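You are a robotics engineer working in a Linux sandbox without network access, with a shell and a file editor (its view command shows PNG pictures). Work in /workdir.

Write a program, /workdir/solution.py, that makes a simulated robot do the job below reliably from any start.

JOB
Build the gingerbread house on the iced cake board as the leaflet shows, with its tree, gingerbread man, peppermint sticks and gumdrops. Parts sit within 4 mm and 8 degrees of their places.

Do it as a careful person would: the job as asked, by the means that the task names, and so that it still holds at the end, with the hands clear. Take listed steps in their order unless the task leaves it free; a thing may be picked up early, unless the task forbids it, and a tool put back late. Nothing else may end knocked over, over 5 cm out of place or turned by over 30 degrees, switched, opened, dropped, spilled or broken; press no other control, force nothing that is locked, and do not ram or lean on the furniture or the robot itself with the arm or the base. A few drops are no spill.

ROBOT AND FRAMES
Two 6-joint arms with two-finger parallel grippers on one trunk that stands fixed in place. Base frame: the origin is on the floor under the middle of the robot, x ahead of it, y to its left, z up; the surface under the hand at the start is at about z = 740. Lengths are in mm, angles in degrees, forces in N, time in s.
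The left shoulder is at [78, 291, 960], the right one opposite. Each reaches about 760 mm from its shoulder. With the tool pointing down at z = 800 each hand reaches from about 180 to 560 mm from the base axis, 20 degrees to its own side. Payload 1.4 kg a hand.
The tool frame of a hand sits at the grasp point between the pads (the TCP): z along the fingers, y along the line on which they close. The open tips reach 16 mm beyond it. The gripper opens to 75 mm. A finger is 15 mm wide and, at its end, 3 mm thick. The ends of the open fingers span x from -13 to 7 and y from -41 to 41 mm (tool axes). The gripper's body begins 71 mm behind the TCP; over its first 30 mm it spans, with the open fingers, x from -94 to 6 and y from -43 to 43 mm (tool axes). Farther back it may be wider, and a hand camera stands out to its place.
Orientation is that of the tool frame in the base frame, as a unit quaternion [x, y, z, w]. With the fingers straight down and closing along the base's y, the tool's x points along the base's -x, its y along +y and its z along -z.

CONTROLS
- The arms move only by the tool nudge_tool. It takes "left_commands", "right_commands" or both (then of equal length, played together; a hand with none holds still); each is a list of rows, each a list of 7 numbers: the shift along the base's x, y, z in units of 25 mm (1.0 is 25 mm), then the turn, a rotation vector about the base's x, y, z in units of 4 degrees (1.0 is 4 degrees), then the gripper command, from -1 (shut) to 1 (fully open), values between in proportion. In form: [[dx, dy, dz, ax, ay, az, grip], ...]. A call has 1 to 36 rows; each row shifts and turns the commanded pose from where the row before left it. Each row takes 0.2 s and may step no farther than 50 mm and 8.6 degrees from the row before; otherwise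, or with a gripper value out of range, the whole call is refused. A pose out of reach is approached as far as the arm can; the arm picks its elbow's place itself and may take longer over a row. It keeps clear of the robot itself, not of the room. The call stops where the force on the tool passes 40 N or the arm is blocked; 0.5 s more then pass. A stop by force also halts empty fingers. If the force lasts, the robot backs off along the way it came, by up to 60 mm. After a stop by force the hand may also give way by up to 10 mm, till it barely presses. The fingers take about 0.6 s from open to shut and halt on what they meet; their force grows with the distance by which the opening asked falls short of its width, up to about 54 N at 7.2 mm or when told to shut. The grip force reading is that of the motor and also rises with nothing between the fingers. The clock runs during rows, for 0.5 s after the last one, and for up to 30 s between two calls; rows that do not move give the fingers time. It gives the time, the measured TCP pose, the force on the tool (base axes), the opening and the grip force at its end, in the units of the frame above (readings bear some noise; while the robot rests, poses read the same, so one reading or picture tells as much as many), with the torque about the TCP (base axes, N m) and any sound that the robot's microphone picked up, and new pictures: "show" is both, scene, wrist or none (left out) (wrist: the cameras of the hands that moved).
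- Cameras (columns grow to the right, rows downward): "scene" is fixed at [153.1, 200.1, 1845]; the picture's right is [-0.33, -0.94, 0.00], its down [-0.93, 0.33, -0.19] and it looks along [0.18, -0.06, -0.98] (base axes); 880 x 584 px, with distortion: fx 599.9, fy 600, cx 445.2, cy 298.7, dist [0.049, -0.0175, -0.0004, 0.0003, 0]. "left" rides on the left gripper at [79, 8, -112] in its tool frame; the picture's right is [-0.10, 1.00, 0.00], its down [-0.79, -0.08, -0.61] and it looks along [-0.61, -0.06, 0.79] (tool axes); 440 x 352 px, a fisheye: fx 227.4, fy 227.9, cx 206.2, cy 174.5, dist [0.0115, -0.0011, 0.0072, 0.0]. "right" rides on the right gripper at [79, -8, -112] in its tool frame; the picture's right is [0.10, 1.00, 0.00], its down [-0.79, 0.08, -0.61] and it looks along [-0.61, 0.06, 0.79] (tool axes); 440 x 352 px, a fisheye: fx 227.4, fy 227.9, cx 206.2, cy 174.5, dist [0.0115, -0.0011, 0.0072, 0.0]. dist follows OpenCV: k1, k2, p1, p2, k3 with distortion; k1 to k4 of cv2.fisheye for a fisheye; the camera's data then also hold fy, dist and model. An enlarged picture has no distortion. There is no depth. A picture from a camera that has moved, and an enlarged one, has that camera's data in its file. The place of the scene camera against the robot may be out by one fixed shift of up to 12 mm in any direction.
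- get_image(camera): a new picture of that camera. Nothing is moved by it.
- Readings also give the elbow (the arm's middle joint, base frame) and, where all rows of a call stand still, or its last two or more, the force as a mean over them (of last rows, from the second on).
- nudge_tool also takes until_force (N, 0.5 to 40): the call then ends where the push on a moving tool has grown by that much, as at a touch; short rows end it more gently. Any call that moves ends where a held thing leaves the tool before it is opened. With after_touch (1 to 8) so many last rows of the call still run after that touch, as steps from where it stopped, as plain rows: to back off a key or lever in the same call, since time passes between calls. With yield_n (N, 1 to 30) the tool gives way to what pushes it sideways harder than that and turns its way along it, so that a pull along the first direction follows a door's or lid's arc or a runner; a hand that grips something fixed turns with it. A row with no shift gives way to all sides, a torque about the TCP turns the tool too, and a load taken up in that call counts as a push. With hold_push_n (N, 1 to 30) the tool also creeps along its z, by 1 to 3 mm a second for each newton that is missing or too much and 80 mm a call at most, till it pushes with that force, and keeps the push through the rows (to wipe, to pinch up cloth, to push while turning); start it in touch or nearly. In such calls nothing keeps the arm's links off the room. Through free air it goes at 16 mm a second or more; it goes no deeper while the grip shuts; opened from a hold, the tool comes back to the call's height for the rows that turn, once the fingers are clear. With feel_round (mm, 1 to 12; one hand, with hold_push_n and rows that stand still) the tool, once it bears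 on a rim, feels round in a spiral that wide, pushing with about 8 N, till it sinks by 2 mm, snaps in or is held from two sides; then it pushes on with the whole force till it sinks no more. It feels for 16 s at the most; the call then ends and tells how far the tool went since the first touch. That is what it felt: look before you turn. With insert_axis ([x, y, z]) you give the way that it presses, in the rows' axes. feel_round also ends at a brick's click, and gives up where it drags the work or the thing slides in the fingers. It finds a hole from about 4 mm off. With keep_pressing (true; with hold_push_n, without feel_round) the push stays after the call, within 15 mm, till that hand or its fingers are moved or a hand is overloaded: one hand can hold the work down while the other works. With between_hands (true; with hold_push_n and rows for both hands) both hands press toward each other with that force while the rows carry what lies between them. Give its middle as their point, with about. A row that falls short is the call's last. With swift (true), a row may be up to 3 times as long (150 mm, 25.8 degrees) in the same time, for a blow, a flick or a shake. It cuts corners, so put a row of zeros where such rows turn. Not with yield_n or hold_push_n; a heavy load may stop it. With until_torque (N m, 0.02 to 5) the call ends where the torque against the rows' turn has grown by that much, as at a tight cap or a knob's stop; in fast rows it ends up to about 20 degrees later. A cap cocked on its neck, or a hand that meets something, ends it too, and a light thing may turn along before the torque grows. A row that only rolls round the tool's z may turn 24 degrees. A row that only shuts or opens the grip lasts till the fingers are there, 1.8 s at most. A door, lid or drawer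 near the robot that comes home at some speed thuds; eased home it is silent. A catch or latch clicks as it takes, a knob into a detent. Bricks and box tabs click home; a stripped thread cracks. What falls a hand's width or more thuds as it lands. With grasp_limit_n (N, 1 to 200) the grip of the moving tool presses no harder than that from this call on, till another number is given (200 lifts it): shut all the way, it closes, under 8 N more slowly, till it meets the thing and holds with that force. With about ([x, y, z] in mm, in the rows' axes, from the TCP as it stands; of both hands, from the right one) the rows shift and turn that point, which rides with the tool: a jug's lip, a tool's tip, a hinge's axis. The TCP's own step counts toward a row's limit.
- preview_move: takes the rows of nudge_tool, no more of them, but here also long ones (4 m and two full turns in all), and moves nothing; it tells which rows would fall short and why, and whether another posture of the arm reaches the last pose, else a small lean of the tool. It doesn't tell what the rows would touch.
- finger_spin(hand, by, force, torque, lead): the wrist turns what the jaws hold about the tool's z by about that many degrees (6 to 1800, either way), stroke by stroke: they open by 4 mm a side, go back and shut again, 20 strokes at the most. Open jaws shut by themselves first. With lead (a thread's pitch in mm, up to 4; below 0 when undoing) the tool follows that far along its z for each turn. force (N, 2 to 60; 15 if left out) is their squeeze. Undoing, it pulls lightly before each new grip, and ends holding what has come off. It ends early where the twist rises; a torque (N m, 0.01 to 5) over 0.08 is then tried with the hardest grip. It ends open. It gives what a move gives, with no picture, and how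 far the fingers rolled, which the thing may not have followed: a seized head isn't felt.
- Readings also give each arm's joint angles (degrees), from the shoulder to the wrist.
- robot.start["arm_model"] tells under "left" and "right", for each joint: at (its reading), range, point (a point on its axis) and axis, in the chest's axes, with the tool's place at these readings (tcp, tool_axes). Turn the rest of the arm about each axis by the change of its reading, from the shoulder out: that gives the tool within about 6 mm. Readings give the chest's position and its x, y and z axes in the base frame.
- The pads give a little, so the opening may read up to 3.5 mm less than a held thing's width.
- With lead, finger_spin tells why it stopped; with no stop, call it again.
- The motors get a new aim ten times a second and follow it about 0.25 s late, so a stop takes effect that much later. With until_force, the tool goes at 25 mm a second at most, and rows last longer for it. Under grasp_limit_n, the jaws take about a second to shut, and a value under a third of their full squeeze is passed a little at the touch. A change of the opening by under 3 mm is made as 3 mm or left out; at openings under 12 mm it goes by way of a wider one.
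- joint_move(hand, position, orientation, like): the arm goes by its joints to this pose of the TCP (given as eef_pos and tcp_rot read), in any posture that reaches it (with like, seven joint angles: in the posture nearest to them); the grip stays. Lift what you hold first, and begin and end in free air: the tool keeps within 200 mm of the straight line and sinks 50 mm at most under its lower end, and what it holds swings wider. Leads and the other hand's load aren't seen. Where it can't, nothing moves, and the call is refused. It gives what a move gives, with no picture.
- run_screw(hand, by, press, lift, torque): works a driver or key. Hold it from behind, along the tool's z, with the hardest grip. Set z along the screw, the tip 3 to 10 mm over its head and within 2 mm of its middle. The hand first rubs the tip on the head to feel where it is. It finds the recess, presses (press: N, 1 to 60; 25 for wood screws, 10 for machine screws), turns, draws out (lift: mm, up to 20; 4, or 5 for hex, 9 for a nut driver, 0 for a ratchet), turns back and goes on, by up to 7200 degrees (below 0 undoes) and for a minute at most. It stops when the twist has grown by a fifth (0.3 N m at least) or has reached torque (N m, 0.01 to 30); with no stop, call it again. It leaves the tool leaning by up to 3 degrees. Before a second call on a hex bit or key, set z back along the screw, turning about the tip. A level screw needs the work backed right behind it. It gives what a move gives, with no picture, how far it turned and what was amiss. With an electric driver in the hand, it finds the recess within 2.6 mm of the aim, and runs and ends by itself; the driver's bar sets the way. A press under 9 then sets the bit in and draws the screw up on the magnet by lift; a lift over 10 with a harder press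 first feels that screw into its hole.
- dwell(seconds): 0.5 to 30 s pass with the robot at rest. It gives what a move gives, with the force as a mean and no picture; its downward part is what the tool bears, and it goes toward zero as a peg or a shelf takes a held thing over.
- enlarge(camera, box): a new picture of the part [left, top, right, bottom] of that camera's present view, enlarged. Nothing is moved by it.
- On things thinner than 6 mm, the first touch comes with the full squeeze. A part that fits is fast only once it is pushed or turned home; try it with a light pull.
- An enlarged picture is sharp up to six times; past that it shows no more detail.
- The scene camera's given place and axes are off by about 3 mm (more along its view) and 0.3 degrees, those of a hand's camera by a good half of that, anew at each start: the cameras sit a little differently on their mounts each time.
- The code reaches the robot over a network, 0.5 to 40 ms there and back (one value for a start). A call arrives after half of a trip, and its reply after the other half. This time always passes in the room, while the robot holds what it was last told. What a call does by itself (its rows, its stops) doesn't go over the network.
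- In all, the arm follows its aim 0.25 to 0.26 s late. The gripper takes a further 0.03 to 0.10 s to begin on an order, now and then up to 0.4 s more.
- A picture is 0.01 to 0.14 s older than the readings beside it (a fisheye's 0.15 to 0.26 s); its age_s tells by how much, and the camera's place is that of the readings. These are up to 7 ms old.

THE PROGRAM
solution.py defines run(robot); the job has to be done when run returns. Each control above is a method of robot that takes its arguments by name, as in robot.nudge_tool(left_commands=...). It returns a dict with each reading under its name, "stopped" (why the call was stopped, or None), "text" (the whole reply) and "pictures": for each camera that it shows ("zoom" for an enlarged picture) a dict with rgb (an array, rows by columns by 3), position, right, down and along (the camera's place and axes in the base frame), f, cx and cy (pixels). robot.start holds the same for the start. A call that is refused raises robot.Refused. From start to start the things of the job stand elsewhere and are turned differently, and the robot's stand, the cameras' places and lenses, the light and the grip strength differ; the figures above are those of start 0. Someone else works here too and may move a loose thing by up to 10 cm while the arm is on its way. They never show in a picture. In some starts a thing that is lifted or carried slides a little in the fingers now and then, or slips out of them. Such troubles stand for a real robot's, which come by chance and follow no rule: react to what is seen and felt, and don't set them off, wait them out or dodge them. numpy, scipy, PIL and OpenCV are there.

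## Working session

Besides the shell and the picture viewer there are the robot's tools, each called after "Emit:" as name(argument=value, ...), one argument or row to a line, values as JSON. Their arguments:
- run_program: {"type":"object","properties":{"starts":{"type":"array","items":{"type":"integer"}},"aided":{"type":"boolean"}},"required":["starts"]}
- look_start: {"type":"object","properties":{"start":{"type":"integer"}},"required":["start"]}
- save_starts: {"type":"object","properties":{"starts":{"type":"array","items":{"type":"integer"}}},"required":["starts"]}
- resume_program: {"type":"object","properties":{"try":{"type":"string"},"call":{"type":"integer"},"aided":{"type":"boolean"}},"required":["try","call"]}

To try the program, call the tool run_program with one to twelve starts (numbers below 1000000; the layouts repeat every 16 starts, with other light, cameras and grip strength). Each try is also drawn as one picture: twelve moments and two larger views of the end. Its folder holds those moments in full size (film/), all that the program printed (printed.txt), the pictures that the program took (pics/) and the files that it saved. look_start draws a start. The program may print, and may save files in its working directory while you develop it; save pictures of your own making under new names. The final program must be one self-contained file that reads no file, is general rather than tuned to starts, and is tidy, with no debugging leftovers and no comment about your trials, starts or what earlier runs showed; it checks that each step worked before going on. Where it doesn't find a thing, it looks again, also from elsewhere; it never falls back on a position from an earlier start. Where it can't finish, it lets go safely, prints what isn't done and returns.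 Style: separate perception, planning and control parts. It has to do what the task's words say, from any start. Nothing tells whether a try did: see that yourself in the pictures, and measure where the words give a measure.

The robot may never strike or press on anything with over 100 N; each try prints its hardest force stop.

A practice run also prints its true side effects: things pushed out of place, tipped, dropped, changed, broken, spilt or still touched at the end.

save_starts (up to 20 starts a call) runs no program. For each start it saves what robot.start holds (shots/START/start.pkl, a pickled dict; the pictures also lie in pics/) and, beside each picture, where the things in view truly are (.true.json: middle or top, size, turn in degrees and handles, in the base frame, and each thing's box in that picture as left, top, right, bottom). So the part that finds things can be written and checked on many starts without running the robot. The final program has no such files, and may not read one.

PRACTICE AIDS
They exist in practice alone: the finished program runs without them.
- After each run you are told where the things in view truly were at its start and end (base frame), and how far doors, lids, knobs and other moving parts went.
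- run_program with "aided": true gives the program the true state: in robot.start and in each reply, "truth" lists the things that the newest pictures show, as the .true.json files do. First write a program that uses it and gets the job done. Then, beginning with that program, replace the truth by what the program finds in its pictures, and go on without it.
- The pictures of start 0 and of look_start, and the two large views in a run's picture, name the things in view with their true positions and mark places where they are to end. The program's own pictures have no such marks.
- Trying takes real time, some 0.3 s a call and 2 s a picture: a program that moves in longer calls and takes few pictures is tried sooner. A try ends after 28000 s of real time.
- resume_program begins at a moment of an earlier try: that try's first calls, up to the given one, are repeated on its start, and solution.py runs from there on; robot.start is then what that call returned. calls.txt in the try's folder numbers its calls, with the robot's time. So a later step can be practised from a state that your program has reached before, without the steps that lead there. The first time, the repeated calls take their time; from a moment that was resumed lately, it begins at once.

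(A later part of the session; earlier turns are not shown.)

```bash
cd /workdir/dev; cat src/i_space.py src/e_search.py src/f_kinematics.py
```

```text
from h_scene import *

# ======================================================================================
# Planning: free space, routes and viewpoints
# ======================================================================================

BACKDROP_TOP = 1030.0
LIMIT_MARGIN = np.radians([3, 3, 6, 2, 4, 7])
FAR, ARMS_APART = 60.0, 46.0
TUCKED = np.radians([0, -25, 100, 83, 90, 0])


def carried(T, points):
    """Points of the tool's frame under each of many tool poses."""
    return points @ T[:, :3, :3].transpose(0, 2, 1) + T[:, None, :3, 3]


def arm_balls(arm, postures, gap):
    """Centres (for each posture) and radii of the balls that fill a hand and then the arm's links."""
    joints, T = arm.linkage.frames(postures)
    hand = hand_balls(gap)
    links = [np.linspace(joints[:, i], joints[:, i + 1], count, axis=1) for i, count in enumerate((8, 8, 3))]
    return np.concatenate([carried(T, hand[:, :3]), *links], axis=1), np.r_[hand[:, 3], np.full(19, 42.0)]


def bulk(arm, postures, gap):
    """Centres and radii of the few large balls by which the arms keep clear of each other."""
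    centres, radii = arm_balls(arm, postures, gap)
    tips = carried(arm.linkage.tool(postures), np.array([(0, 0, 0), (-25, 0, -35)]))
    return np.concatenate([centres[:, radii > 15], tips], axis=1), np.r_[radii[radii > 15], gap / 2 + 12, gap / 2 + 18]


def within_limits(arm, postures, share=1.0):
    low, high = arm.limits.T
    with np.errstate(invalid="ignore"):
        return np.all((postures > low + share * LIMIT_MARGIN) & (postures < high - share * LIMIT_MARGIN), axis=-1)


class Space:
    """The room that one arm has among the things, the table, the backdrop and the robot itself."""

    def __init__(self, scene, arm, without=(), other_postures=None):
        self.scene, self.arm = scene, arm
        things = [b for b in scene.unseen or scene.things if b not in without and arm.tool not in b.chain()]
        self.tree = cKDTree(np.vstack([np.zeros(3), *(apply(b.world, surface(b.mesh, 4.0)[0]) for b in things)]))
        other = scene.other(arm)
        self.others = np.array([(*other.linkage.base, 60)])
        for posture in [other.posture] if other_postures is None else other_postures:
            centres, radii = bulk(other, posture[None], other.gap)
            self.others = np.vstack([self.others, np.c_[centres[0], radii]])

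    def things_at(self, centres):
        return np.minimum(self.tree.query(centres, distance_upper_bound=FAR + 42)[0], centres[..., 2] - TABLE_Z)

    def room_at(self, centres):
        x, y, z = np.moveaxis(centres, -1, 0)
        backdrop = np.maximum(self.scene.backdrop(y, z) - x, z - BACKDROP_TOP)
        local = apply(inverse(self.scene.mount.world), centres)
        mount = np.linalg.norm(np.maximum(np.maximum(MOUNT_LOW - local, local - MOUNT_HIGH), 0), axis=-1)
        return np.minimum(backdrop, mount)

    def robot_at(self, centres):
        return np.min(np.linalg.norm(centres[..., None, :] - self.others[:, :3], axis=-1) - self.others[:, 3], axis=-1)

    def apart(self, postures, gap):
        """How much farther from the other arm each posture is than the robot insists on."""
        centres, radii = bulk(self.arm, postures, gap)
        return np.min(self.robot_at(centres) - radii, axis=1) - ARMS_APART

    def clearance(self, postures, gap, load=None):
        """The least distance to anything, for each posture; load is points in the tool's frame."""
        postures = np.reshape(postures, (-1, 6))
        if not np.all(np.isfinite(postures)):
            return np.full(len(postures), -FAR)
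        centres, radii = arm_balls(self.arm, postures, gap)
        hand, upper_arm = slice(0, -19), slice(-19, -11)
        large = radii > 7
        trunk = np.concatenate([centres[:, upper_arm], np.tile(self.arm.linkage.base - 55 * Z, (len(centres), 1, 1))], 1)
        own = np.linalg.norm(centres[:, hand][:, large[hand], None] - trunk[:, None], axis=-1).min(axis=-1) - 42
        found = [self.things_at(centres) - radii, self.room_at(centres) - radii,
                 self.apart(postures, gap)[:, None], own - radii[hand][large[hand]]]
        if load is not None:
            points = carried(self.arm.linkage.tool(postures), load)
            found += [self.things_at(points), self.room_at(points), self.robot_at(points[:, ::8]) - 12]
        self.found = found  # DEV
        return np.minimum(np.concatenate(found, axis=1).min(axis=1), FAR)

    def is_open(self, first, last, gap, load, margin):
        """Whether the joints can go straight from one posture to another; the ends may be tighter than the way."""
        count = int(np.max(np.abs(last - first) * (550, 550, 450, 300, 200, 130)) / 10) + 2
        postures = np.linspace(first, last, count)
        tips = self.arm.linkage.tool(postures)[:, :3, 3]
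        found = self.clearance(postures, gap, load)
        ends = [found[i] - 2 + 0.25 * np.linalg.norm(tips - tips[i], axis=1) for i in (0, -1)]
        return bool(np.all(found >= np.minimum(margin, np.minimum(*ends))))

    def route(self, first, last, gap, load=None, margin=22.0):
        """Postures to pass between two postures, or None; it rises over things, or draws the arm in."""
        def escapes(posture):
            T = self.arm.linkage.tool(posture)
            raised = [self.arm.linkage.posture(shift(z=h) @ T) for h in (35, 80, 130)]
            raised += [posture - np.radians([0, a, b, 0, 0, 0]) for a, b in ((8, 0), (16, 0), (20, -8), (28, 0))]
            tucked = np.r_[posture[0], TUCKED[1:4], posture[4:]]
            ways = [[]] + [[q] for q in raised if within_limits(self.arm, q)]
            return ways + [way + [tucked] for way in ways]

        @lru_cache(maxsize=None)
        def open_leg(a, b):
            return self.is_open(np.array(a), np.array(b), gap, load, margin)

        ways = [[first, *a, *b[::-1], last] for a in escapes(first) for b in escapes(last)]
        for way in sorted(ways, key=lambda w: np.sum(np.abs(np.diff(w, axis=0))[:, :4].max(axis=1) + 0.1)):
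            stops = way[1:-1]
            if np.all(self.clearance(stops, gap, load) >= margin) if stops else True:
                if all(open_leg(tuple(a), tuple(b)) for a, b in zip(way, way[1:])):
                    return stops
        return None


def viewpoints(arm, target, distances, elevations, rolls=(0,), row=80):
    """Postures, with their camera poses, that show the target in the clear upper half of the picture."""
    heading = np.degrees(np.arctan2(*(target - arm.linkage.base)[1::-1]))
    aside = turn(X, np.degrees((row - arm.lens.centre[1]) / arm.lens.f[1]))
    cameras = np.array([shift(*target) @ turn(Z, heading + azimuth + 90) @ turn(X, 90 + elevation) @ turn(Z, roll)
                        @ shift(z=-distance) @ aside for azimuth, elevation, distance, roll
                        in product(range(-120, 121, 20), elevations, distances, rolls)])
    postures = arm.linkage.posture(cameras @ inverse(arm.camera.local))
    good = within_limits(arm, postures)
    return postures[good], cameras[good]


def load_of(arm):
    """Points of the part that an arm holds, in the tool's frame."""
    return apply(arm.held.local, surface(arm.held.mesh, 8.0)[0]) if arm.held else None


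def spread_out(postures, count):
    """So many postures that differ most from each other, in an order that makes a short tour."""
    scaled = postures * (1, 1, 1, 1, 1, 0.6)
    chosen = [int(np.argmin(np.linalg.norm(scaled - scaled.mean(axis=0), axis=1)))]
    while len(chosen) < min(count, len(postures)):
        chosen.append(int(np.linalg.norm(scaled[:, None] - scaled[chosen], axis=2).min(axis=1).argmax()))
    tour = [chosen.pop(0)]
    while chosen:
        tour.append(chosen.pop(int(np.abs(scaled[chosen] - scaled[tour[-1]]).max(axis=1).argmin())))
    return postures[tour]


def watching_postures(scene, arm, points, normals, lowest=0.0, other_postures=None, count=14):
    """Postures from which an arm's camera shows much of a surface, the best first; long normals count for more."""
    middle = points.mean(axis=0)
    nearest = max(210, 2.2 * np.linalg.norm(points - middle, axis=1).max())
    postures, cameras = viewpoints(arm, middle, nearest + np.array([0, 60, 120, 190]), (20, 30, 40, 50, 62, 75), (-35, 0, 35))
    postures, cameras = np.vstack([postures, arm.posture]), np.concatenate([cameras, arm.camera.world[None]])
    eyes = cameras[:, :3, 3]
    facing = np.maximum(unit(eyes - middle) @ normals.T, 0)
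    pixels = arm.lens.pixels(np.einsum("nji,nj->ni", cameras[:, :3, :3], middle - eyes))
    framed = np.all(np.abs(pixels - (arm.lens.centre[0], 80)) < (120, 45), axis=1)
    framed &= arm.linkage.tool(postures)[:, 2, 3] > lowest
    ease = framed * (1 - 0.08 * np.abs(postures - arm.posture).max(axis=1)) / np.sqrt(np.linalg.norm(eyes - middle, axis=1))
    ease[-1] *= 1.25
    space, found, tried = Space(scene, arm, other_postures=other_postures), [], []
    bodies = [b for b in scene.near(middle) if b not in arm.parts]
    for i in np.argsort(-ease * facing.mean(axis=1)):
        if len(found) == count or ease[i] <= 0:
            break
        if all(np.linalg.norm(eyes[i] - eyes[k]) > 60 for k in tried) and space.clearance(postures[i], arm.gap)[0] > 25:
            rays = apply(inverse(cameras[i]), points)
            shown = Sight(Body("camera", cameras[i]), bodies).cast(unit(rays))[0] > np.linalg.norm(rays, axis=1) - 2
            tried.append(i)
            if np.sum(facing[i] * shown) > 0.15 * np.sum(facing[i]):
                found.append((ease[i] * np.mean(facing[i] * shown), i))
    return [postures[i] for _, i in sorted(found, reverse=True)]
from d_vision import *

# ======================================================================================
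# Perception: finding things on the table by their colours
# ======================================================================================

WORK_AREA = np.array([(140, -600), (730, 640)])
CELL, LAYER = 4.0, 8.0


class Snapshot:
    """A view, fixed in the world, with the colours of the pixels that nothing known covers."""

    def __init__(self, view, tint, known):
        self.view, self.tint, self.free = view.fixed(), tint, np.ones(view.size[::-1], np.float32)
        self.cover(known)

    def cover(self, bodies, border=3):
        view = self.view
        coarse = np.stack(np.meshgrid(*(np.arange(2, n, 4.0) for n in view.size)), axis=-1)
        owner = Sight(view.camera, bodies).cast(view.ray(coarse.reshape(-1, 2)))[2]
        free = cv2.erode(np.float32(owner < 0).reshape(coarse.shape[:2]), np.ones((border, border)))
        self.free *= cv2.resize(free, tuple(map(int, view.size)), interpolation=cv2.INTER_NEAREST)

    def pixels(self, points):
        return self.view.pixels(apply(inverse(self.view.camera.world), points))

    def sample(self, points):
        """The colour at each point of the world, and whether it is in sight."""
        pixels = self.pixels(points)
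        return self.view.sample(pixels) - self.tint, self.view.holds(pixels) * self.view.sample(pixels, self.free)


def table_tint(snapshots):
    """The commonest colour in the lighter half of what shows where the table is bound to be."""
    points = np.stack(np.meshgrid(np.arange(260, 500, 6.0), np.arange(-480, 560, 6.0), TABLE_Z), axis=-1)[:, :, 0]
    shown = [colour[seen > 0.5] for colour, seen in (s.sample(points) for s in snapshots) if seen.sum() > 100]
    colours = np.vstack([colour[colour[:, 2] > np.median(colour[:, 2]), :2] for colour in shown])
    tint = np.median(colours, axis=0)
    for reach in (0.1, 0.06, 0.04):
        tint = np.median(colours[np.linalg.norm(colours - tint, axis=1) < reach], axis=0)
    return np.r_[tint, 0].astype(np.float32)


def table_outline(snapshots):
    """The half planes (a, b, c with ax + by + c < 0) round all that shows the table's colour."""
    points = np.stack(np.meshgrid(*(np.arange(a, b, 6.0) for a, b in WORK_AREA.T), TABLE_Z), axis=-1)[:, :, 0]
    votes = sum(seen * np.where(np.linalg.norm(colour[..., :2], axis=-1) < 0.08, 1, -0.7)
                for colour, seen in (s.sample(points) for s in snapshots))
    plain = cv2.morphologyEx(np.uint8(votes > 0.5), cv2.MORPH_OPEN, np.ones((7, 7)))
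    return ConvexHull(points[plain > 0][:, :2]).equations


def likeness(colour, material):
    """From 0 to 1: how well colours suit a material."""
    own, colour = CHROMA[material, :2], colour[..., :2]
    along, across = colour @ own / (own @ own), colour @ (own[1], -own[0]) / (own @ own)
    width = 0.3 * np.clip(along, 0.5, 1.5)
    return np.clip(2 * along - 0.5, 0, 1) * np.clip(2.2 - 0.8 * along, 0, 1) * np.exp(-0.5 * (across / width) ** 2)


@lru_cache(maxsize=None)
def colour_marks(mesh):
    """(material, points) for each colour that a shape shows from above, the chief one first; and points round it."""
    points, normals, materials = surface(mesh, 4.0)
    above = Sight(Body("above", shift(z=2000) @ turn(X, 180)), [Body("shape", np.eye(4), mesh)])
    rays = (points + 0.3 * normals) * (1, -1, -1) + (0, 0, 2000)
    shown = TRACKED[materials] & (normals[:, 2] > -0.3) & (above.cast(unit(rays))[0] > np.linalg.norm(rays, axis=1) - 45)
    low, high = points.min(axis=0) - 8, points.max(axis=0) + 8
    corners = np.array([(x, y, low[2] + 8) for x, y in (low[:2], (high[0], low[1]), high[:2], (low[0], high[1]))])
    around = np.linspace(corners, np.roll(corners, 1, axis=0), 10, endpoint=False).reshape(-1, 3)
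    shares = np.bincount(materials[shown]) / shown.sum()
    order = np.random.default_rng(0).permutation(len(points))
    return [(m, points[order][(shown & (materials == m))[order]][:56])
            for m in np.argsort(-shares) if shares[m] > 0.04], around


class ColourField:
    """How well a set of snapshots suits a shape's colours over an area of the table, layer by layer."""

    def __init__(self, snapshots, area, mesh):
        self.snapshots, (self.marks, self.around) = snapshots, colour_marks(mesh)
        self.pad = int((np.linalg.norm(np.abs(mesh.triangles).max(axis=(0, 1))[:2]) + 20) / CELL)
        self.x, self.y = (np.arange(a - self.pad * CELL, b + self.pad * CELL, CELL) for a, b in np.transpose(area))
        self.layers = {}

    def _layer(self, layer):
        """For each material: the summed likeness and the count of views, cell by cell, at one height."""
        if layer not in self.layers:
            points = np.stack(np.broadcast_arrays(self.x[:, None], self.y, TABLE_Z + layer * LAYER), axis=-1)
            sums = {material: np.zeros((len(self.x), len(self.y), 2), np.float32) for material, _ in self.marks}
            for snapshot in self.snapshots:
                i, j = np.nonzero(snapshot.view.holds(snapshot.pixels(points[::8, ::8])))
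                if len(i):
                    cells = tuple(slice(max(8 * k.min() - 12, 0), 8 * k.max() + 13) for k in (i, j))
                    colour, seen = snapshot.sample(points[cells])
                    for material, total in sums.items():
                        total[cells] += np.dstack([likeness(colour, material) * seen, seen])
            self.layers[layer] = {material: cv2.GaussianBlur(total, (0, 0), 0.8) for material, total in sums.items()}
        return self.layers[layer]

    def _share(self, material, points):
        """For a shape's origin at each cell: the mean likeness at its points."""
        rows, columns = len(self.x) - 2 * self.pad, len(self.y) - 2 * self.pad
        sums = np.zeros((rows, columns, 2), np.float32)
        for i, j, layer in np.round(points / (CELL, CELL, LAYER) + (self.pad, self.pad, 0)).astype(int):
            sums += self._layer(layer)[material][i:i + rows, j:j + columns]
        return sums[..., 0] / np.maximum(sums[..., 1], 0.6 * len(points))

    def candidates(self, height, yaws, count, allowed):
        """The best (score, pose) pairs for the shape, standing at that height."""
        marks, scores = self.marks, []
        for yaw in yaws:
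            T = shift(z=height - TABLE_Z) @ turn(Z, yaw)
            inside = np.prod([self._share(material, apply(T, points)) + 0.02 for material, points in marks], axis=0)
            scores.append(inside ** (1 / len(marks)) * (1 - self._share(marks[0][0], apply(T, self.around))))
        scores, found = np.array(scores) * allowed(self.x[self.pad:-self.pad, None], self.y[self.pad:-self.pad]), []
        for _ in range(count):
            k, i, j = np.unravel_index(scores.argmax(), scores.shape)
            found.append((float(scores[k, i, j]), shift(self.x[i + self.pad], self.y[j + self.pad], height) @ turn(Z, yaws[k])))
            alike = np.abs((np.array(yaws) - yaws[k] + 180) % 360 - 180) < 25
            scores[alike, max(i - 5, 0):i + 6, max(j - 5, 0):j + 6] = 0
        return found
from e_search import *

# ======================================================================================
# Kinematics
# ======================================================================================


def rotations(axis, angles):
    c, s = np.cos(angles), np.sin(angles)
    i, j = (axis + 1) % 3, (axis + 2) % 3
    R = np.zeros(np.shape(angles) + (3, 3))
    R[..., axis, axis], R[..., i, i], R[..., j, j], R[..., j, i], R[..., i, j] = 1, c, c, s, -s
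    return R


class Linkage:
    """One arm: a turning base, three pitch joints, a side joint and a roll. Angles in radians."""

    JOINTS = [0, 1, 3, 4, 5, 6]

    def __init__(self, start, hand):
        model = start["arm_model"][hand]
        self.side = 1.0 if hand == "left" else -1.0
        self.limits = np.radians(np.array(model["range"])[self.JOINTS])
        at = np.radians(np.array(model["at"])[self.JOINTS])
        points, axes = (np.array(model[k])[self.JOINTS] for k in ("point", "axis"))
        wrist = points[4] + axes[4] * ((points[5] - points[4]) @ axes[4])
        self.base = np.r_[points[0, :2], points[1, 2]] + np.round(start["chest position"])
        self.neck = np.linalg.norm((points[1] - points[0])[:2])
        self.lengths = np.linalg.norm(np.diff([*points[1:4], wrist], axis=0), axis=1)
        self.crook = at[1] + at[2] - np.arccos((points[3, 2] - points[2, 2]) / self.lengths[1])
        self.wrist_to_tcp = np.array(model["tool_axes"]) @ (np.array(model["tcp"]) - wrist)

    def frames(self, q):
        """The shoulder, elbow, pitch and wrist points, and the pose of the tool, for one or many postures."""
        q = np.asarray(q, float)
        swing = rotations(2, -self.side * q[..., 0])
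        pitches = q[..., 1], q[..., 1] + q[..., 2] - self.crook, q[..., 1:4].sum(axis=-1)
        points = [self.base + swing[..., 0] * self.neck]
        for length, pitch in zip(self.lengths, pitches):
            points.append(points[-1] + length * (swing @ rotations(1, pitch))[..., 2])
        R = swing @ rotations(1, pitches[2]) @ rotations(0, self.side * (np.pi / 2 - q[..., 4])) \
            @ rotations(2, -self.side * q[..., 5])
        T = np.zeros(q.shape[:-1] + (4, 4))
        T[..., :3, :3], T[..., :3, 3], T[..., 3, 3] = R, points[-1] + R @ self.wrist_to_tcp, 1
        return np.stack(points, axis=-2), T

    def tool(self, q):
        return self.frames(q)[1]

    def posture(self, T):
        """Joint angles for one or many tool poses, elbow up; nan where out of reach."""
        R = T[..., :3, :3]
        wrist = T[..., :3, 3] - R @ self.wrist_to_tcp - self.base
        heading = np.arctan2(wrist[..., 1], wrist[..., 0])
        local = rotations(2, -heading) @ R
        pitch = np.arctan2(local[..., 0, 2], local[..., 2, 2]) % (2 * np.pi)
        lean = -np.arcsin(np.clip(local[..., 1, 2], -1, 1))
        roll = np.arctan2(local[..., 1, 0], local[..., 1, 1])
        upper, fore, last = self.lengths
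        out = np.hypot(wrist[..., 0], wrist[..., 1]) - self.neck - last * np.sin(pitch)
        up = wrist[..., 2] - last * np.cos(pitch)
        cosine = (out ** 2 + up ** 2 - upper ** 2 - fore ** 2) / (2 * upper * fore)
        bend = np.arccos(np.where(np.abs(cosine) <= 1, cosine, np.nan))
        shoulder = np.arctan2(out, up) - np.arctan2(fore * np.sin(bend), upper + fore * np.cos(bend))
        elbow = bend + self.crook
        return np.stack([-self.side * heading, shoulder, elbow, pitch - shoulder - elbow,
                         np.pi / 2 - self.side * lean, -self.side * roll], axis=-1)

    def slopes(self, q):
        """The tool's pose, and its motion (in its own axes) with each joint."""
        T = self.tool(q + np.vstack([np.zeros(6), 1e-5 * np.eye(6)]))
        D = inverse(T[0]) @ T[1:]
        return T[0], np.c_[D[:, :3, 3], D[:, 2, 1], D[:, 0, 2], D[:, 1, 0]].T / 1e-5

    def nearest(self, T, q):
        """The posture near q that brings the tool to T, or as close to it as the arm reaches."""
        exact = self.posture(T)
        if np.all(np.isfinite(exact)) and exact[2] - self.crook > 0.15:
            return exact
        scale = np.array([1, 1, 1, 200, 200, 200])
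        for _ in range(6):
            now, J = self.slopes(q)
            J, miss = J * scale[:, None], pose_twist(inverse(now) @ T) * scale
            q = q + np.linalg.solve(J.T @ J + 400 * np.eye(6), J.T @ miss)
        return q
```

```bash
cd /workdir/dev; cat lg.sh; ls ../runs | tail -30; grep -n "TROUBLE\|PLAN\|GIVEN\|DONE" ../runs/038_start49/log.txt | cut -c1-200
```

```text
#!/bin/bash
# lg.sh RUN first last [all]: the log between two calls
pat='board \(\(|  look|bases|creep'; [ -n "$4" ] && pat='^$'
awk -v a=$2 -v b=$3 '{n=substr($1,2)+0; if (substr($1,1,1)!="[") n=last; last=n} n>=a && n<=b' /workdir/runs/$1/log.txt | grep -vE "$pat" | sed -E 's/^\[([0-9]+) [0-9]+s\] +/\1 /; s/-0\.0/0/g; s/\.0([] ,)])/\1/g; s/\.00//g' | cut -c1-${W:-170}
029_start40
029_start41
029_start42
029_start45
029_start46
030_start41
031_start41
032_start41
033_start33
034_start33
035_start41
036_start41
037_start41
038_start49
038_start51
038_start52
038_start53
038_start54
038_start55
038_start58
038_start59
038_start60
038_start63
039_start55
040_start33
041_start33
042_start33
043_start55
044_start55
045_start55
37:[79 170s] PLAN wall left 0.60 0 20.00 [-0.2 0.0 -1.0 1.2 -0.0 57.9] 
84:[136 243s] PLAN wall left 0.50 0 20.00 [0.1 -0.0 -1.0 -0.6 0.0 58.0] 
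131:[193 322s] PLAN door left 4.00 0 20.00 [0.0 0.5 -0.9 -0.0 -3.5 40.1] 
149:[213 345s] TROUBLE Lost lost sight of the narrow rack
151:[218 354s] PLAN door left 4.00 0 20.00 [0.0 0.5 -0.9 -0.0 -3.5 40.1] 
168:[237 374s] TROUBLE Lost lost sight of the narrow rack
170:[242 383s] PLAN door left 4.00 0 20.00 [0.0 0.5 -0.9 -0.0 -3.5 40.1] 
187:[261 402s] TROUBLE Lost lost sight of the narrow rack
189:[266 411s] PLAN door left 4.00 0 20.00 [0.0 0.5 -0.9 -0.0 -3.5 40.1] 
206:[285 431s] TROUBLE Lost lost sight of the narrow rack
208:[290 440s] PLAN door left 4.00 0 20.00 [0.0 0.5 -0.9 -0.0 -3.5 40.1] 
225:[309 460s] TROUBLE Lost lost sight of the narrow rack
227:[314 469s] PLAN door left 4.00 0 20.00 [0.0 0.5 -0.9 -0.0 -3.5 40.1] 
244:[333 490s] TROUBLE Lost lost sight of the narrow rack
246:[338 498s] PLAN door left 4.00 0 20.00 [0.0 0.5 -0.9 -0.0 -3.5 40.1] 
263:[357 519s] TROUBLE Lost lost sight of the narrow rack
265:[362 528s] GIVEN UP the door does not stay in its place
267:[363 530s] PLAN window gable left 0.50 0 20.00 [-0.3 0.0 -1.0 1.8 -0.0 90.8] 
339:[443 607s] PLAN doorway gable left 0.20 0 20.00 [-0.1 0.0 -1.0 0.6 -0.0 89.0] 
418:[530 682s] PLAN roof right 0.20 0 20.00 [0.0 0.0 -1.0 -0.0 -0.0 23.0] 
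526:[649 810s] PLAN roof left 3.20 0 20.00 [0.4 -0.7 -0.6 -2.7 4.6 20.5] 
609:[741 910s] PLAN lower tree half left 0.20 0 20.00 [-0.1 0.0 -1.0 11.6 -0.0 70.0] 
655:[796 988s] PLAN chimney right 0.80 0 20.00 [0.5 0.0 -0.9 -3.5 0.0 45.1] 
659:[798 994s] TROUBLE Lost lost sight of the chimney
674:[826 1073s] PLAN chimney left 0.30 0 20.00 [0.2 0.0 -1.0 -1.2 0.0 45.9] 
678:[828 1080s] TROUBLE Lost lost sight of the chimney
694:[854 1138s] PLAN chimney right 0.80 0 20.00 [0.5 0.0 -0.9 -3.5 0.0 45.1] 
698:[856 1145s] TROUBLE Lost lost sight of the chimney
704:[866 1164s] PLAN chimney right 0.60 0 20.00 [0.4 0.0 -0.9 -3.0 0.0 45.3] 
753:[922 1226s] PLAN man left 0.20 0 20.00 [-0.1 0.0 -1.0 0.6 -0.0 51.0] 
799:[977 1294s] PLAN upper tree half left 0.90 0 20.00 [-0.0 0.0 -1.0 -18.0 -0.0 48.0] 
878:[1066 1392s] PLAN yellow gumdrop right 2.00 0 20.00 [0.0 0.0 -1.0 -0.0 0.0 20.5] 
926:[1122 1473s] PLAN green gumdrop right 2.00 0 20.00 [0.0 0.0 -1.0 -0.0 0.0 20.5] 
975:[1181 1549s] PLAN red gumdrop right 2.80 0 20.00 [0.1 0.2 -1.0 -0.6 -1.1 20.4] 
1021:[1238 1624s] PLAN stick right 0.80 0 20.00 [0.4 -0.1 -0.9 -2.9 0.8 54.3] 
1069:[1293 1695s] PLAN stick right 1.50 0 20.00 [-0.0 -0.4 -0.9 0.0 3.0 54.3] 
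1117:[1351 1773s] DONE (door) 
```

```bash
cd /workdir/dev; cat src/d_vision.py
```

```text
from c_hand import *

# ======================================================================================
# Perception: pictures, and fitting the outlines of known shapes to them
# ======================================================================================

# How far (pixels) edges are sought in the successive rounds of a fit.
NARROW, WIDE = (8, 5, 3), (24, 16, 10, 6, 3)
SCATTERED_FITS = 10
STEP_KERNEL = np.array([0.7, 1, 0.8, 0, -0.8, -1, -0.7]) / 2.5
LINE_KERNEL = np.array([-0.6, -0.7, -0.4, 0.2, 0.9, 1.2, 0.9, 0.2, -0.4, -0.7, -0.6]) / 2.5


class Body:
    """A frame whose pose is estimated, relative to its parent; it may carry a mesh."""

    def __init__(self, name, local, mesh=None, parent=None):
        self.name, self.local, self.mesh, self.parent = name, local, mesh, parent
        self.squash = np.eye(4)

    @property
    def world(self):
        return self.parent.world @ self.local if self.parent else self.local

    @property
    def position(self):
        return self.world[:3, 3]

    @property
    def upright(self):
        return self.world[:3, 2]

    def chain(self):
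        return [self] + (self.parent.chain() if self.parent else [])

    def attach(self, parent):
        self.local = inverse(parent.world) @ self.world if parent else self.world
        self.parent = parent


class View:
    """One picture, as chroma, with its lens and the Body of the camera that took it."""

    def __init__(self, picture, camera):
        self.camera = camera
        self.rgb = np.asarray(picture["rgb"])
        self.size = np.array(self.rgb.shape[1::-1])
        self.f = np.array([picture["f"], picture.get("fy", picture["f"])])
        self.centre = np.array([picture["cx"], picture["cy"]])
        self.model, self.dist = picture.get("model"), picture.get("dist")
        logs = np.log(cv2.GaussianBlur(self.rgb.astype(np.float32), (0, 0), 0.8) + DARK_LEVEL)
        self.chroma = np.dstack([logs[..., 0] - logs[..., 1], logs[..., 1] - logs[..., 2], logs.mean(axis=2)])

    def fixed(self, frame=None):
        """The same picture with its camera fixed where it is now: in the world, or against a Body."""
        view = copy(self)
        view.camera = Body("camera", self.camera.world)
        view.camera.attach(frame)
        return view

    def pixels(self, points):
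        """Where points in the camera's frame show; nan for those behind it."""
        xy = points[..., :2] / np.where(points[..., 2:] > 1e-3, points[..., 2:], np.nan)
        r = np.maximum(np.linalg.norm(xy, axis=-1, keepdims=True), 1e-9)
        if self.model == "fisheye":
            angle = np.arctan(r)
            xy = xy / r * angle * np.polyval([*self.dist[::-1], 1], angle ** 2)
        return xy * self.f + self.centre

    def holds(self, pixels, border=2):
        inside = np.all((pixels > border) & (pixels < self.size - 1 - border), axis=-1)
        if self.model == "fisheye":
            inside &= np.linalg.norm(pixels - self.centre, axis=-1) < FISHEYE_RADIUS
        return inside

    def sample(self, pixels, image=None):
        grid = np.nan_to_num(pixels, nan=-9.0).astype(np.float32)
        return cv2.remap(self.chroma if image is None else image, grid, None, cv2.INTER_LINEAR,
                         borderMode=cv2.BORDER_REPLICATE)

    def ray(self, pixels):
        """The inverse of pixels, as unit rays."""
        xy = (pixels - self.centre) / self.f
        if self.model != "fisheye":
            return unit(np.concatenate([xy, np.ones_like(xy[..., :1])], axis=-1))
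        angle = np.linalg.norm(xy, axis=-1, keepdims=True)
        angle /= np.polyval([*self.dist[::-1], 1], angle ** 2)
        return np.concatenate([unit(xy) * np.sin(angle), np.cos(angle)], axis=-1)


class Sight:
    """Casts rays from a camera at a set of bodies."""

    def __init__(self, camera, bodies):
        to_camera = inverse(camera.world)
        t = np.concatenate([apply(to_camera @ b.world, b.mesh.triangles) for b in bodies])
        material = np.concatenate([b.mesh.material for b in bodies])
        owner = np.concatenate([np.full(len(b.mesh.material), i) for i, b in enumerate(bodies)])
        normal = np.cross(t[:, 1] - t[:, 0], t[:, 2] - t[:, 0])
        level = np.sum(normal * t[:, 0], axis=1)
        front = (level < -1e-6) & (t[:, :, 2].max(axis=1) > 0)
        t, self.normal, self.level = t[front], normal[front], level[front]
        self.material, self.owner = material[front], owner[front]
        self.walls = [np.cross(t[:, k], t[:, k - 1]).astype(np.float32) for k in range(3)]

    def cast(self, rays):
        """Distance, material and body index of what each unit ray meets first."""
        narrow = rays.astype(np.float32)
        hit = narrow @ self.walls[0].T >= 0
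        for wall in self.walls[1:]:
            hit &= narrow @ wall.T >= 0
        ray, face = np.nonzero(hit)
        depth = self.level[face] / np.sum(self.normal[face] * rays[ray], axis=1)
        order = np.argsort(-depth)
        distance, material, owner = np.full(len(rays), 1e5), np.full(len(rays), TABLE), np.full(len(rays), -1)
        ray, face = ray[order], face[order]
        distance[ray], material[ray], owner[ray] = depth[order], self.material[face], self.owner[face]
        return distance, material, owner


class Outline:
    """Points on the visible outline of one body in one view, and the edges found for them."""

    def __init__(self, view, body, sight, search_reach):
        self.view, self.body, mesh, coarse = view, body, body.mesh, search_reach > 6
        T = inverse(view.camera.world) @ body.world
        eye = inverse(T)[:3, 3]
        self.f = min(view.f[0], np.linalg.norm(eye - mesh.ends[:, 0].mean(axis=0)) / FINEST_DETAIL)
        period = STRIPE_PERIOD * self.f / np.linalg.norm(eye)
        self.smear = period * np.linspace(-0.44, 0.44, 9) if body.name == "stick" else (-1.5, 0, 1.5)
        facing = np.sum(mesh.sides * unit(eye - mesh.ends[:, :1]), axis=2)
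        lines = (facing[:, 0] > 0.25) & (search_reach < 20)
        edges = np.nonzero(np.where(mesh.edge_material == PIPING, lines, facing[:, 0] * facing[:, 1] < 0))[0]
        a, b = apply(T, mesh.ends[edges, 0]), apply(T, mesh.ends[edges, 1])
        length = np.linalg.norm(unit(a) - unit(b), axis=1) * self.f / (7 if coarse else 5)
        marks = np.arange(0.5, length.sum())
        k = np.searchsorted(np.cumsum(length), marks)
        part = ((np.cumsum(length)[k] - marks) / length[k])[:, None]
        points = a[k] * part + b[k] * (1 - part)
        inside = view.holds(view.pixels(points), 4)
        points, k = points[inside], k[inside]
        out = unit(np.cross(points, (b - a)[k]))
        out *= np.copysign(1, np.sum(out * (mesh.sides[edges[k]].sum(axis=1) @ T[:3, :3].T), axis=1))[:, None]
        rays, reach, pixel = unit(points), np.linalg.norm(points, axis=1), 1 / self.f
        free = sight.cast(unit(rays + 0.3 * pixel * out))[0] > reach - 1.5
        _, within, _ = sight.cast(unit(rays - 2 * pixel * out))
        _, beyond, _ = sight.cast(unit(rays + 3 * pixel * out))
        own = mesh.edge_material[edges[k]]
        step = CHROMA[own] - CHROMA[beyond]
        keep = free & np.where(own == PIPING, (within == BROWN) & (beyond == BROWN), within == own) & TRACKED[own] & (beyond != UNSURE)
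        keep &= (np.linalg.norm(step, axis=1) > (LEAST_COARSE_STEP if coarse else LEAST_STEP)) & (coarse | (within != ICING))
        self.points, self.step = apply(inverse(T), points[keep]), step[keep]
        self.rays, self.out, self.is_line = rays[keep], out[keep], own[keep] == PIPING
        self.planes, self.weight = self.out, np.zeros(len(self.out))

    def search(self, reach):
        """Looks across each point, up to reach pixels, for the expected step in colour or the thin line."""
        if not len(self.points):
            return
        pixel, width = 1 / self.f, len(LINE_KERNEL) // 2
        offsets = np.arange(-reach - width, reach + width + 1.0)
        rays = self.rays[:, None] + offsets[None, :, None] * pixel * self.out[:, None]
        along = np.cross(self.rays, self.out)[:, None] * pixel
        colour = sum(self.view.sample(self.view.pixels(rays + s * along)) for s in self.smear) / len(self.smear)
        profile = np.einsum("ntc,nc->nt", colour, self.step / np.sum(self.step ** 2, axis=1, keepdims=True))
        drop = np.where(self.is_line[:, None], *(cv2.filter2D(profile, -1, k[None]) for k in (LINE_KERNEL, STEP_KERNEL)))
        drop, offsets = drop[:, width:-width], offsets[width:-width]
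        peak = (drop[:, 1:-1] >= drop[:, :-2]) & (drop[:, 1:-1] > drop[:, 2:])
        merit = peak * np.minimum(drop[:, 1:-1], 0.6) * np.exp(-0.5 * (offsets[1:-1] / reach) ** 2)
        n, best = np.arange(len(drop)), merit.argmax(axis=1) + 1
        before, at, after = drop[n, best - 1], drop[n, best], drop[n, best + 1]
        found = offsets[best] + np.clip((before - after) / (2 * (before - 2 * at + after) - 1e-9), -0.5, 0.5)
        # Blur carries the lighter side's colour into the darker side.
        lighter = colour[n, best + width + 3, 2] - colour[n, best + width - 3, 2]
        found += 0.59 * BLUR * self.view.f[0] ** -1 * self.f * lighter * ~self.is_line
        self.planes = self.out - (found * pixel)[:, None] * self.rays
        self.weight = np.clip((at - 0.15) / 0.25, 0, 1) * (merit[n, best - 1] > 0)

    def misses(self):
        """How far (pixels) each point lies outside the edge found for it."""
        points = apply(inverse(self.view.camera.world) @ self.body.world, self.points)
        return np.sum(self.planes * unit(points), axis=1) * self.f

    def slopes(self, frame):
        """Change of the misses with a small motion of the body in the given frame's axes."""
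        camera = self.view.camera.world
        points = apply(self.body.world, self.points)
        scale = self.f / np.linalg.norm(points - camera[:3, 3], axis=1)
        normals = self.planes @ camera[:3, :3].T @ frame[:3, :3]
        return np.c_[normals, np.cross(apply(inverse(frame), points), normals)] * scale[:, None]


class Fit:
    """Adjusts the poses of the free bodies till the outlines of the watched ones match the views.

    free maps a Body to the spread (mm and degrees, in its own axes) of its present pose. With scatter, a random
    generator, the fit sets out from poses that are drawn from those spreads.
    """

    def __init__(self, views, watched, others, free, reaches, scatter=None):
        self.free = list(free)
        self.start = [b.local.copy() for b in self.free]
        spread = np.concatenate([np.r_[s[:3], np.radians(s[3:])] for s in map(np.array, free.values())])
        self.prior = np.diag(1 / np.maximum(spread, 1e-6) ** 2)
        if scatter:
            for body, change in zip(self.free, scatter.normal(0, 1.5 * spread).reshape(-1, 6)):
                body.local = body.local @ twist_pose(change)
        bodies = [b for b in dict.fromkeys([*watched, *others]) if b.mesh]
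        for reach in reaches:
            sights = {camera: Sight(camera, bodies) for camera in {v.camera for v in views}}
            self.outlines = [Outline(v, b, sights[v.camera], reach) for v in views for b in watched]
            self.outlines = [o for o in self.outlines if len(o.points)]
            for outline in self.outlines:
                outline.search(reach)
            for scale in np.maximum(np.array([0.6, 0.35, 0.2, 0.15]) * reach, 0.8):
                self._step(scale)

    def _step(self, scale):
        offset = np.concatenate([pose_twist(inverse(T) @ b.local) for T, b in zip(self.start, self.free)])
        information, pull = self.prior.copy(), self.prior @ offset
        for outline in self.outlines:
            miss = outline.misses()
            weight = outline.weight / (1 + (miss / scale) ** 2) ** 2 / EDGE_NOISE ** 2
            slopes = np.zeros((len(miss), len(offset)))
            for i, body in enumerate(self.free):
                sign = (body in outline.body.chain()) - (body in outline.view.camera.chain())
                if sign:
                    slopes[:, 6 * i:6 * i + 6] = sign * outline.slopes(body.world)
            information += slopes.T @ (slopes * weight[:, None])
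            pull += slopes.T @ (weight * miss)
        for body, change in zip(self.free, -np.linalg.solve(information, pull).reshape(-1, 6)):
            body.local = body.local @ twist_pose(change)

    def support(self, bodies, camera=None):
        """How many outline points of the bodies lie on an edge, and their share of all their points."""
        chosen = [o for o in self.outlines if o.body in bodies and camera in (None, o.view.camera)]
        good = sum(int(np.sum((o.weight > 0.3) & (np.abs(o.misses()) < 1.8))) for o in chosen)
        return good, good / max(sum(len(o.points) for o in chosen), 1)

    def closeness(self, body):
        """From 0 to 1: how closely a body's outline follows the edges."""
        merits = [o.weight / (1 + o.misses() ** 2) for o in self.outlines if o.body is body]
        return float(np.mean(np.concatenate(merits))) if merits else 0.0


def best_fit(views, watched, others, free, enough=0.0):
    """The fit that the views support best, of several; more are tried while too little of the first watched body shows."""
    start, results = [b.local for b in free], []
    for reaches, scatter in [(NARROW, None), (WIDE, None), *[(WIDE, np.random.default_rng(0))] * SCATTERED_FITS]:
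        for body, local in zip(free, start):
            body.local = local
        fit = Fit(views, watched, others, free, reaches, scatter)
        good, share = fit.support(watched)
        results.append((good * share, fit.support(watched[:1])[1], fit, [b.local for b in free]))
        _, share, fit, poses = max(results, key=lambda result: result[0])
        if len(results) > 1 and share >= enough:
            break
    if len(results) > 2: log("    scattered", len(results), results[1][1], share)  # DEV
    for body, local in zip(free, poses):
        body.local = local
    return fit
```

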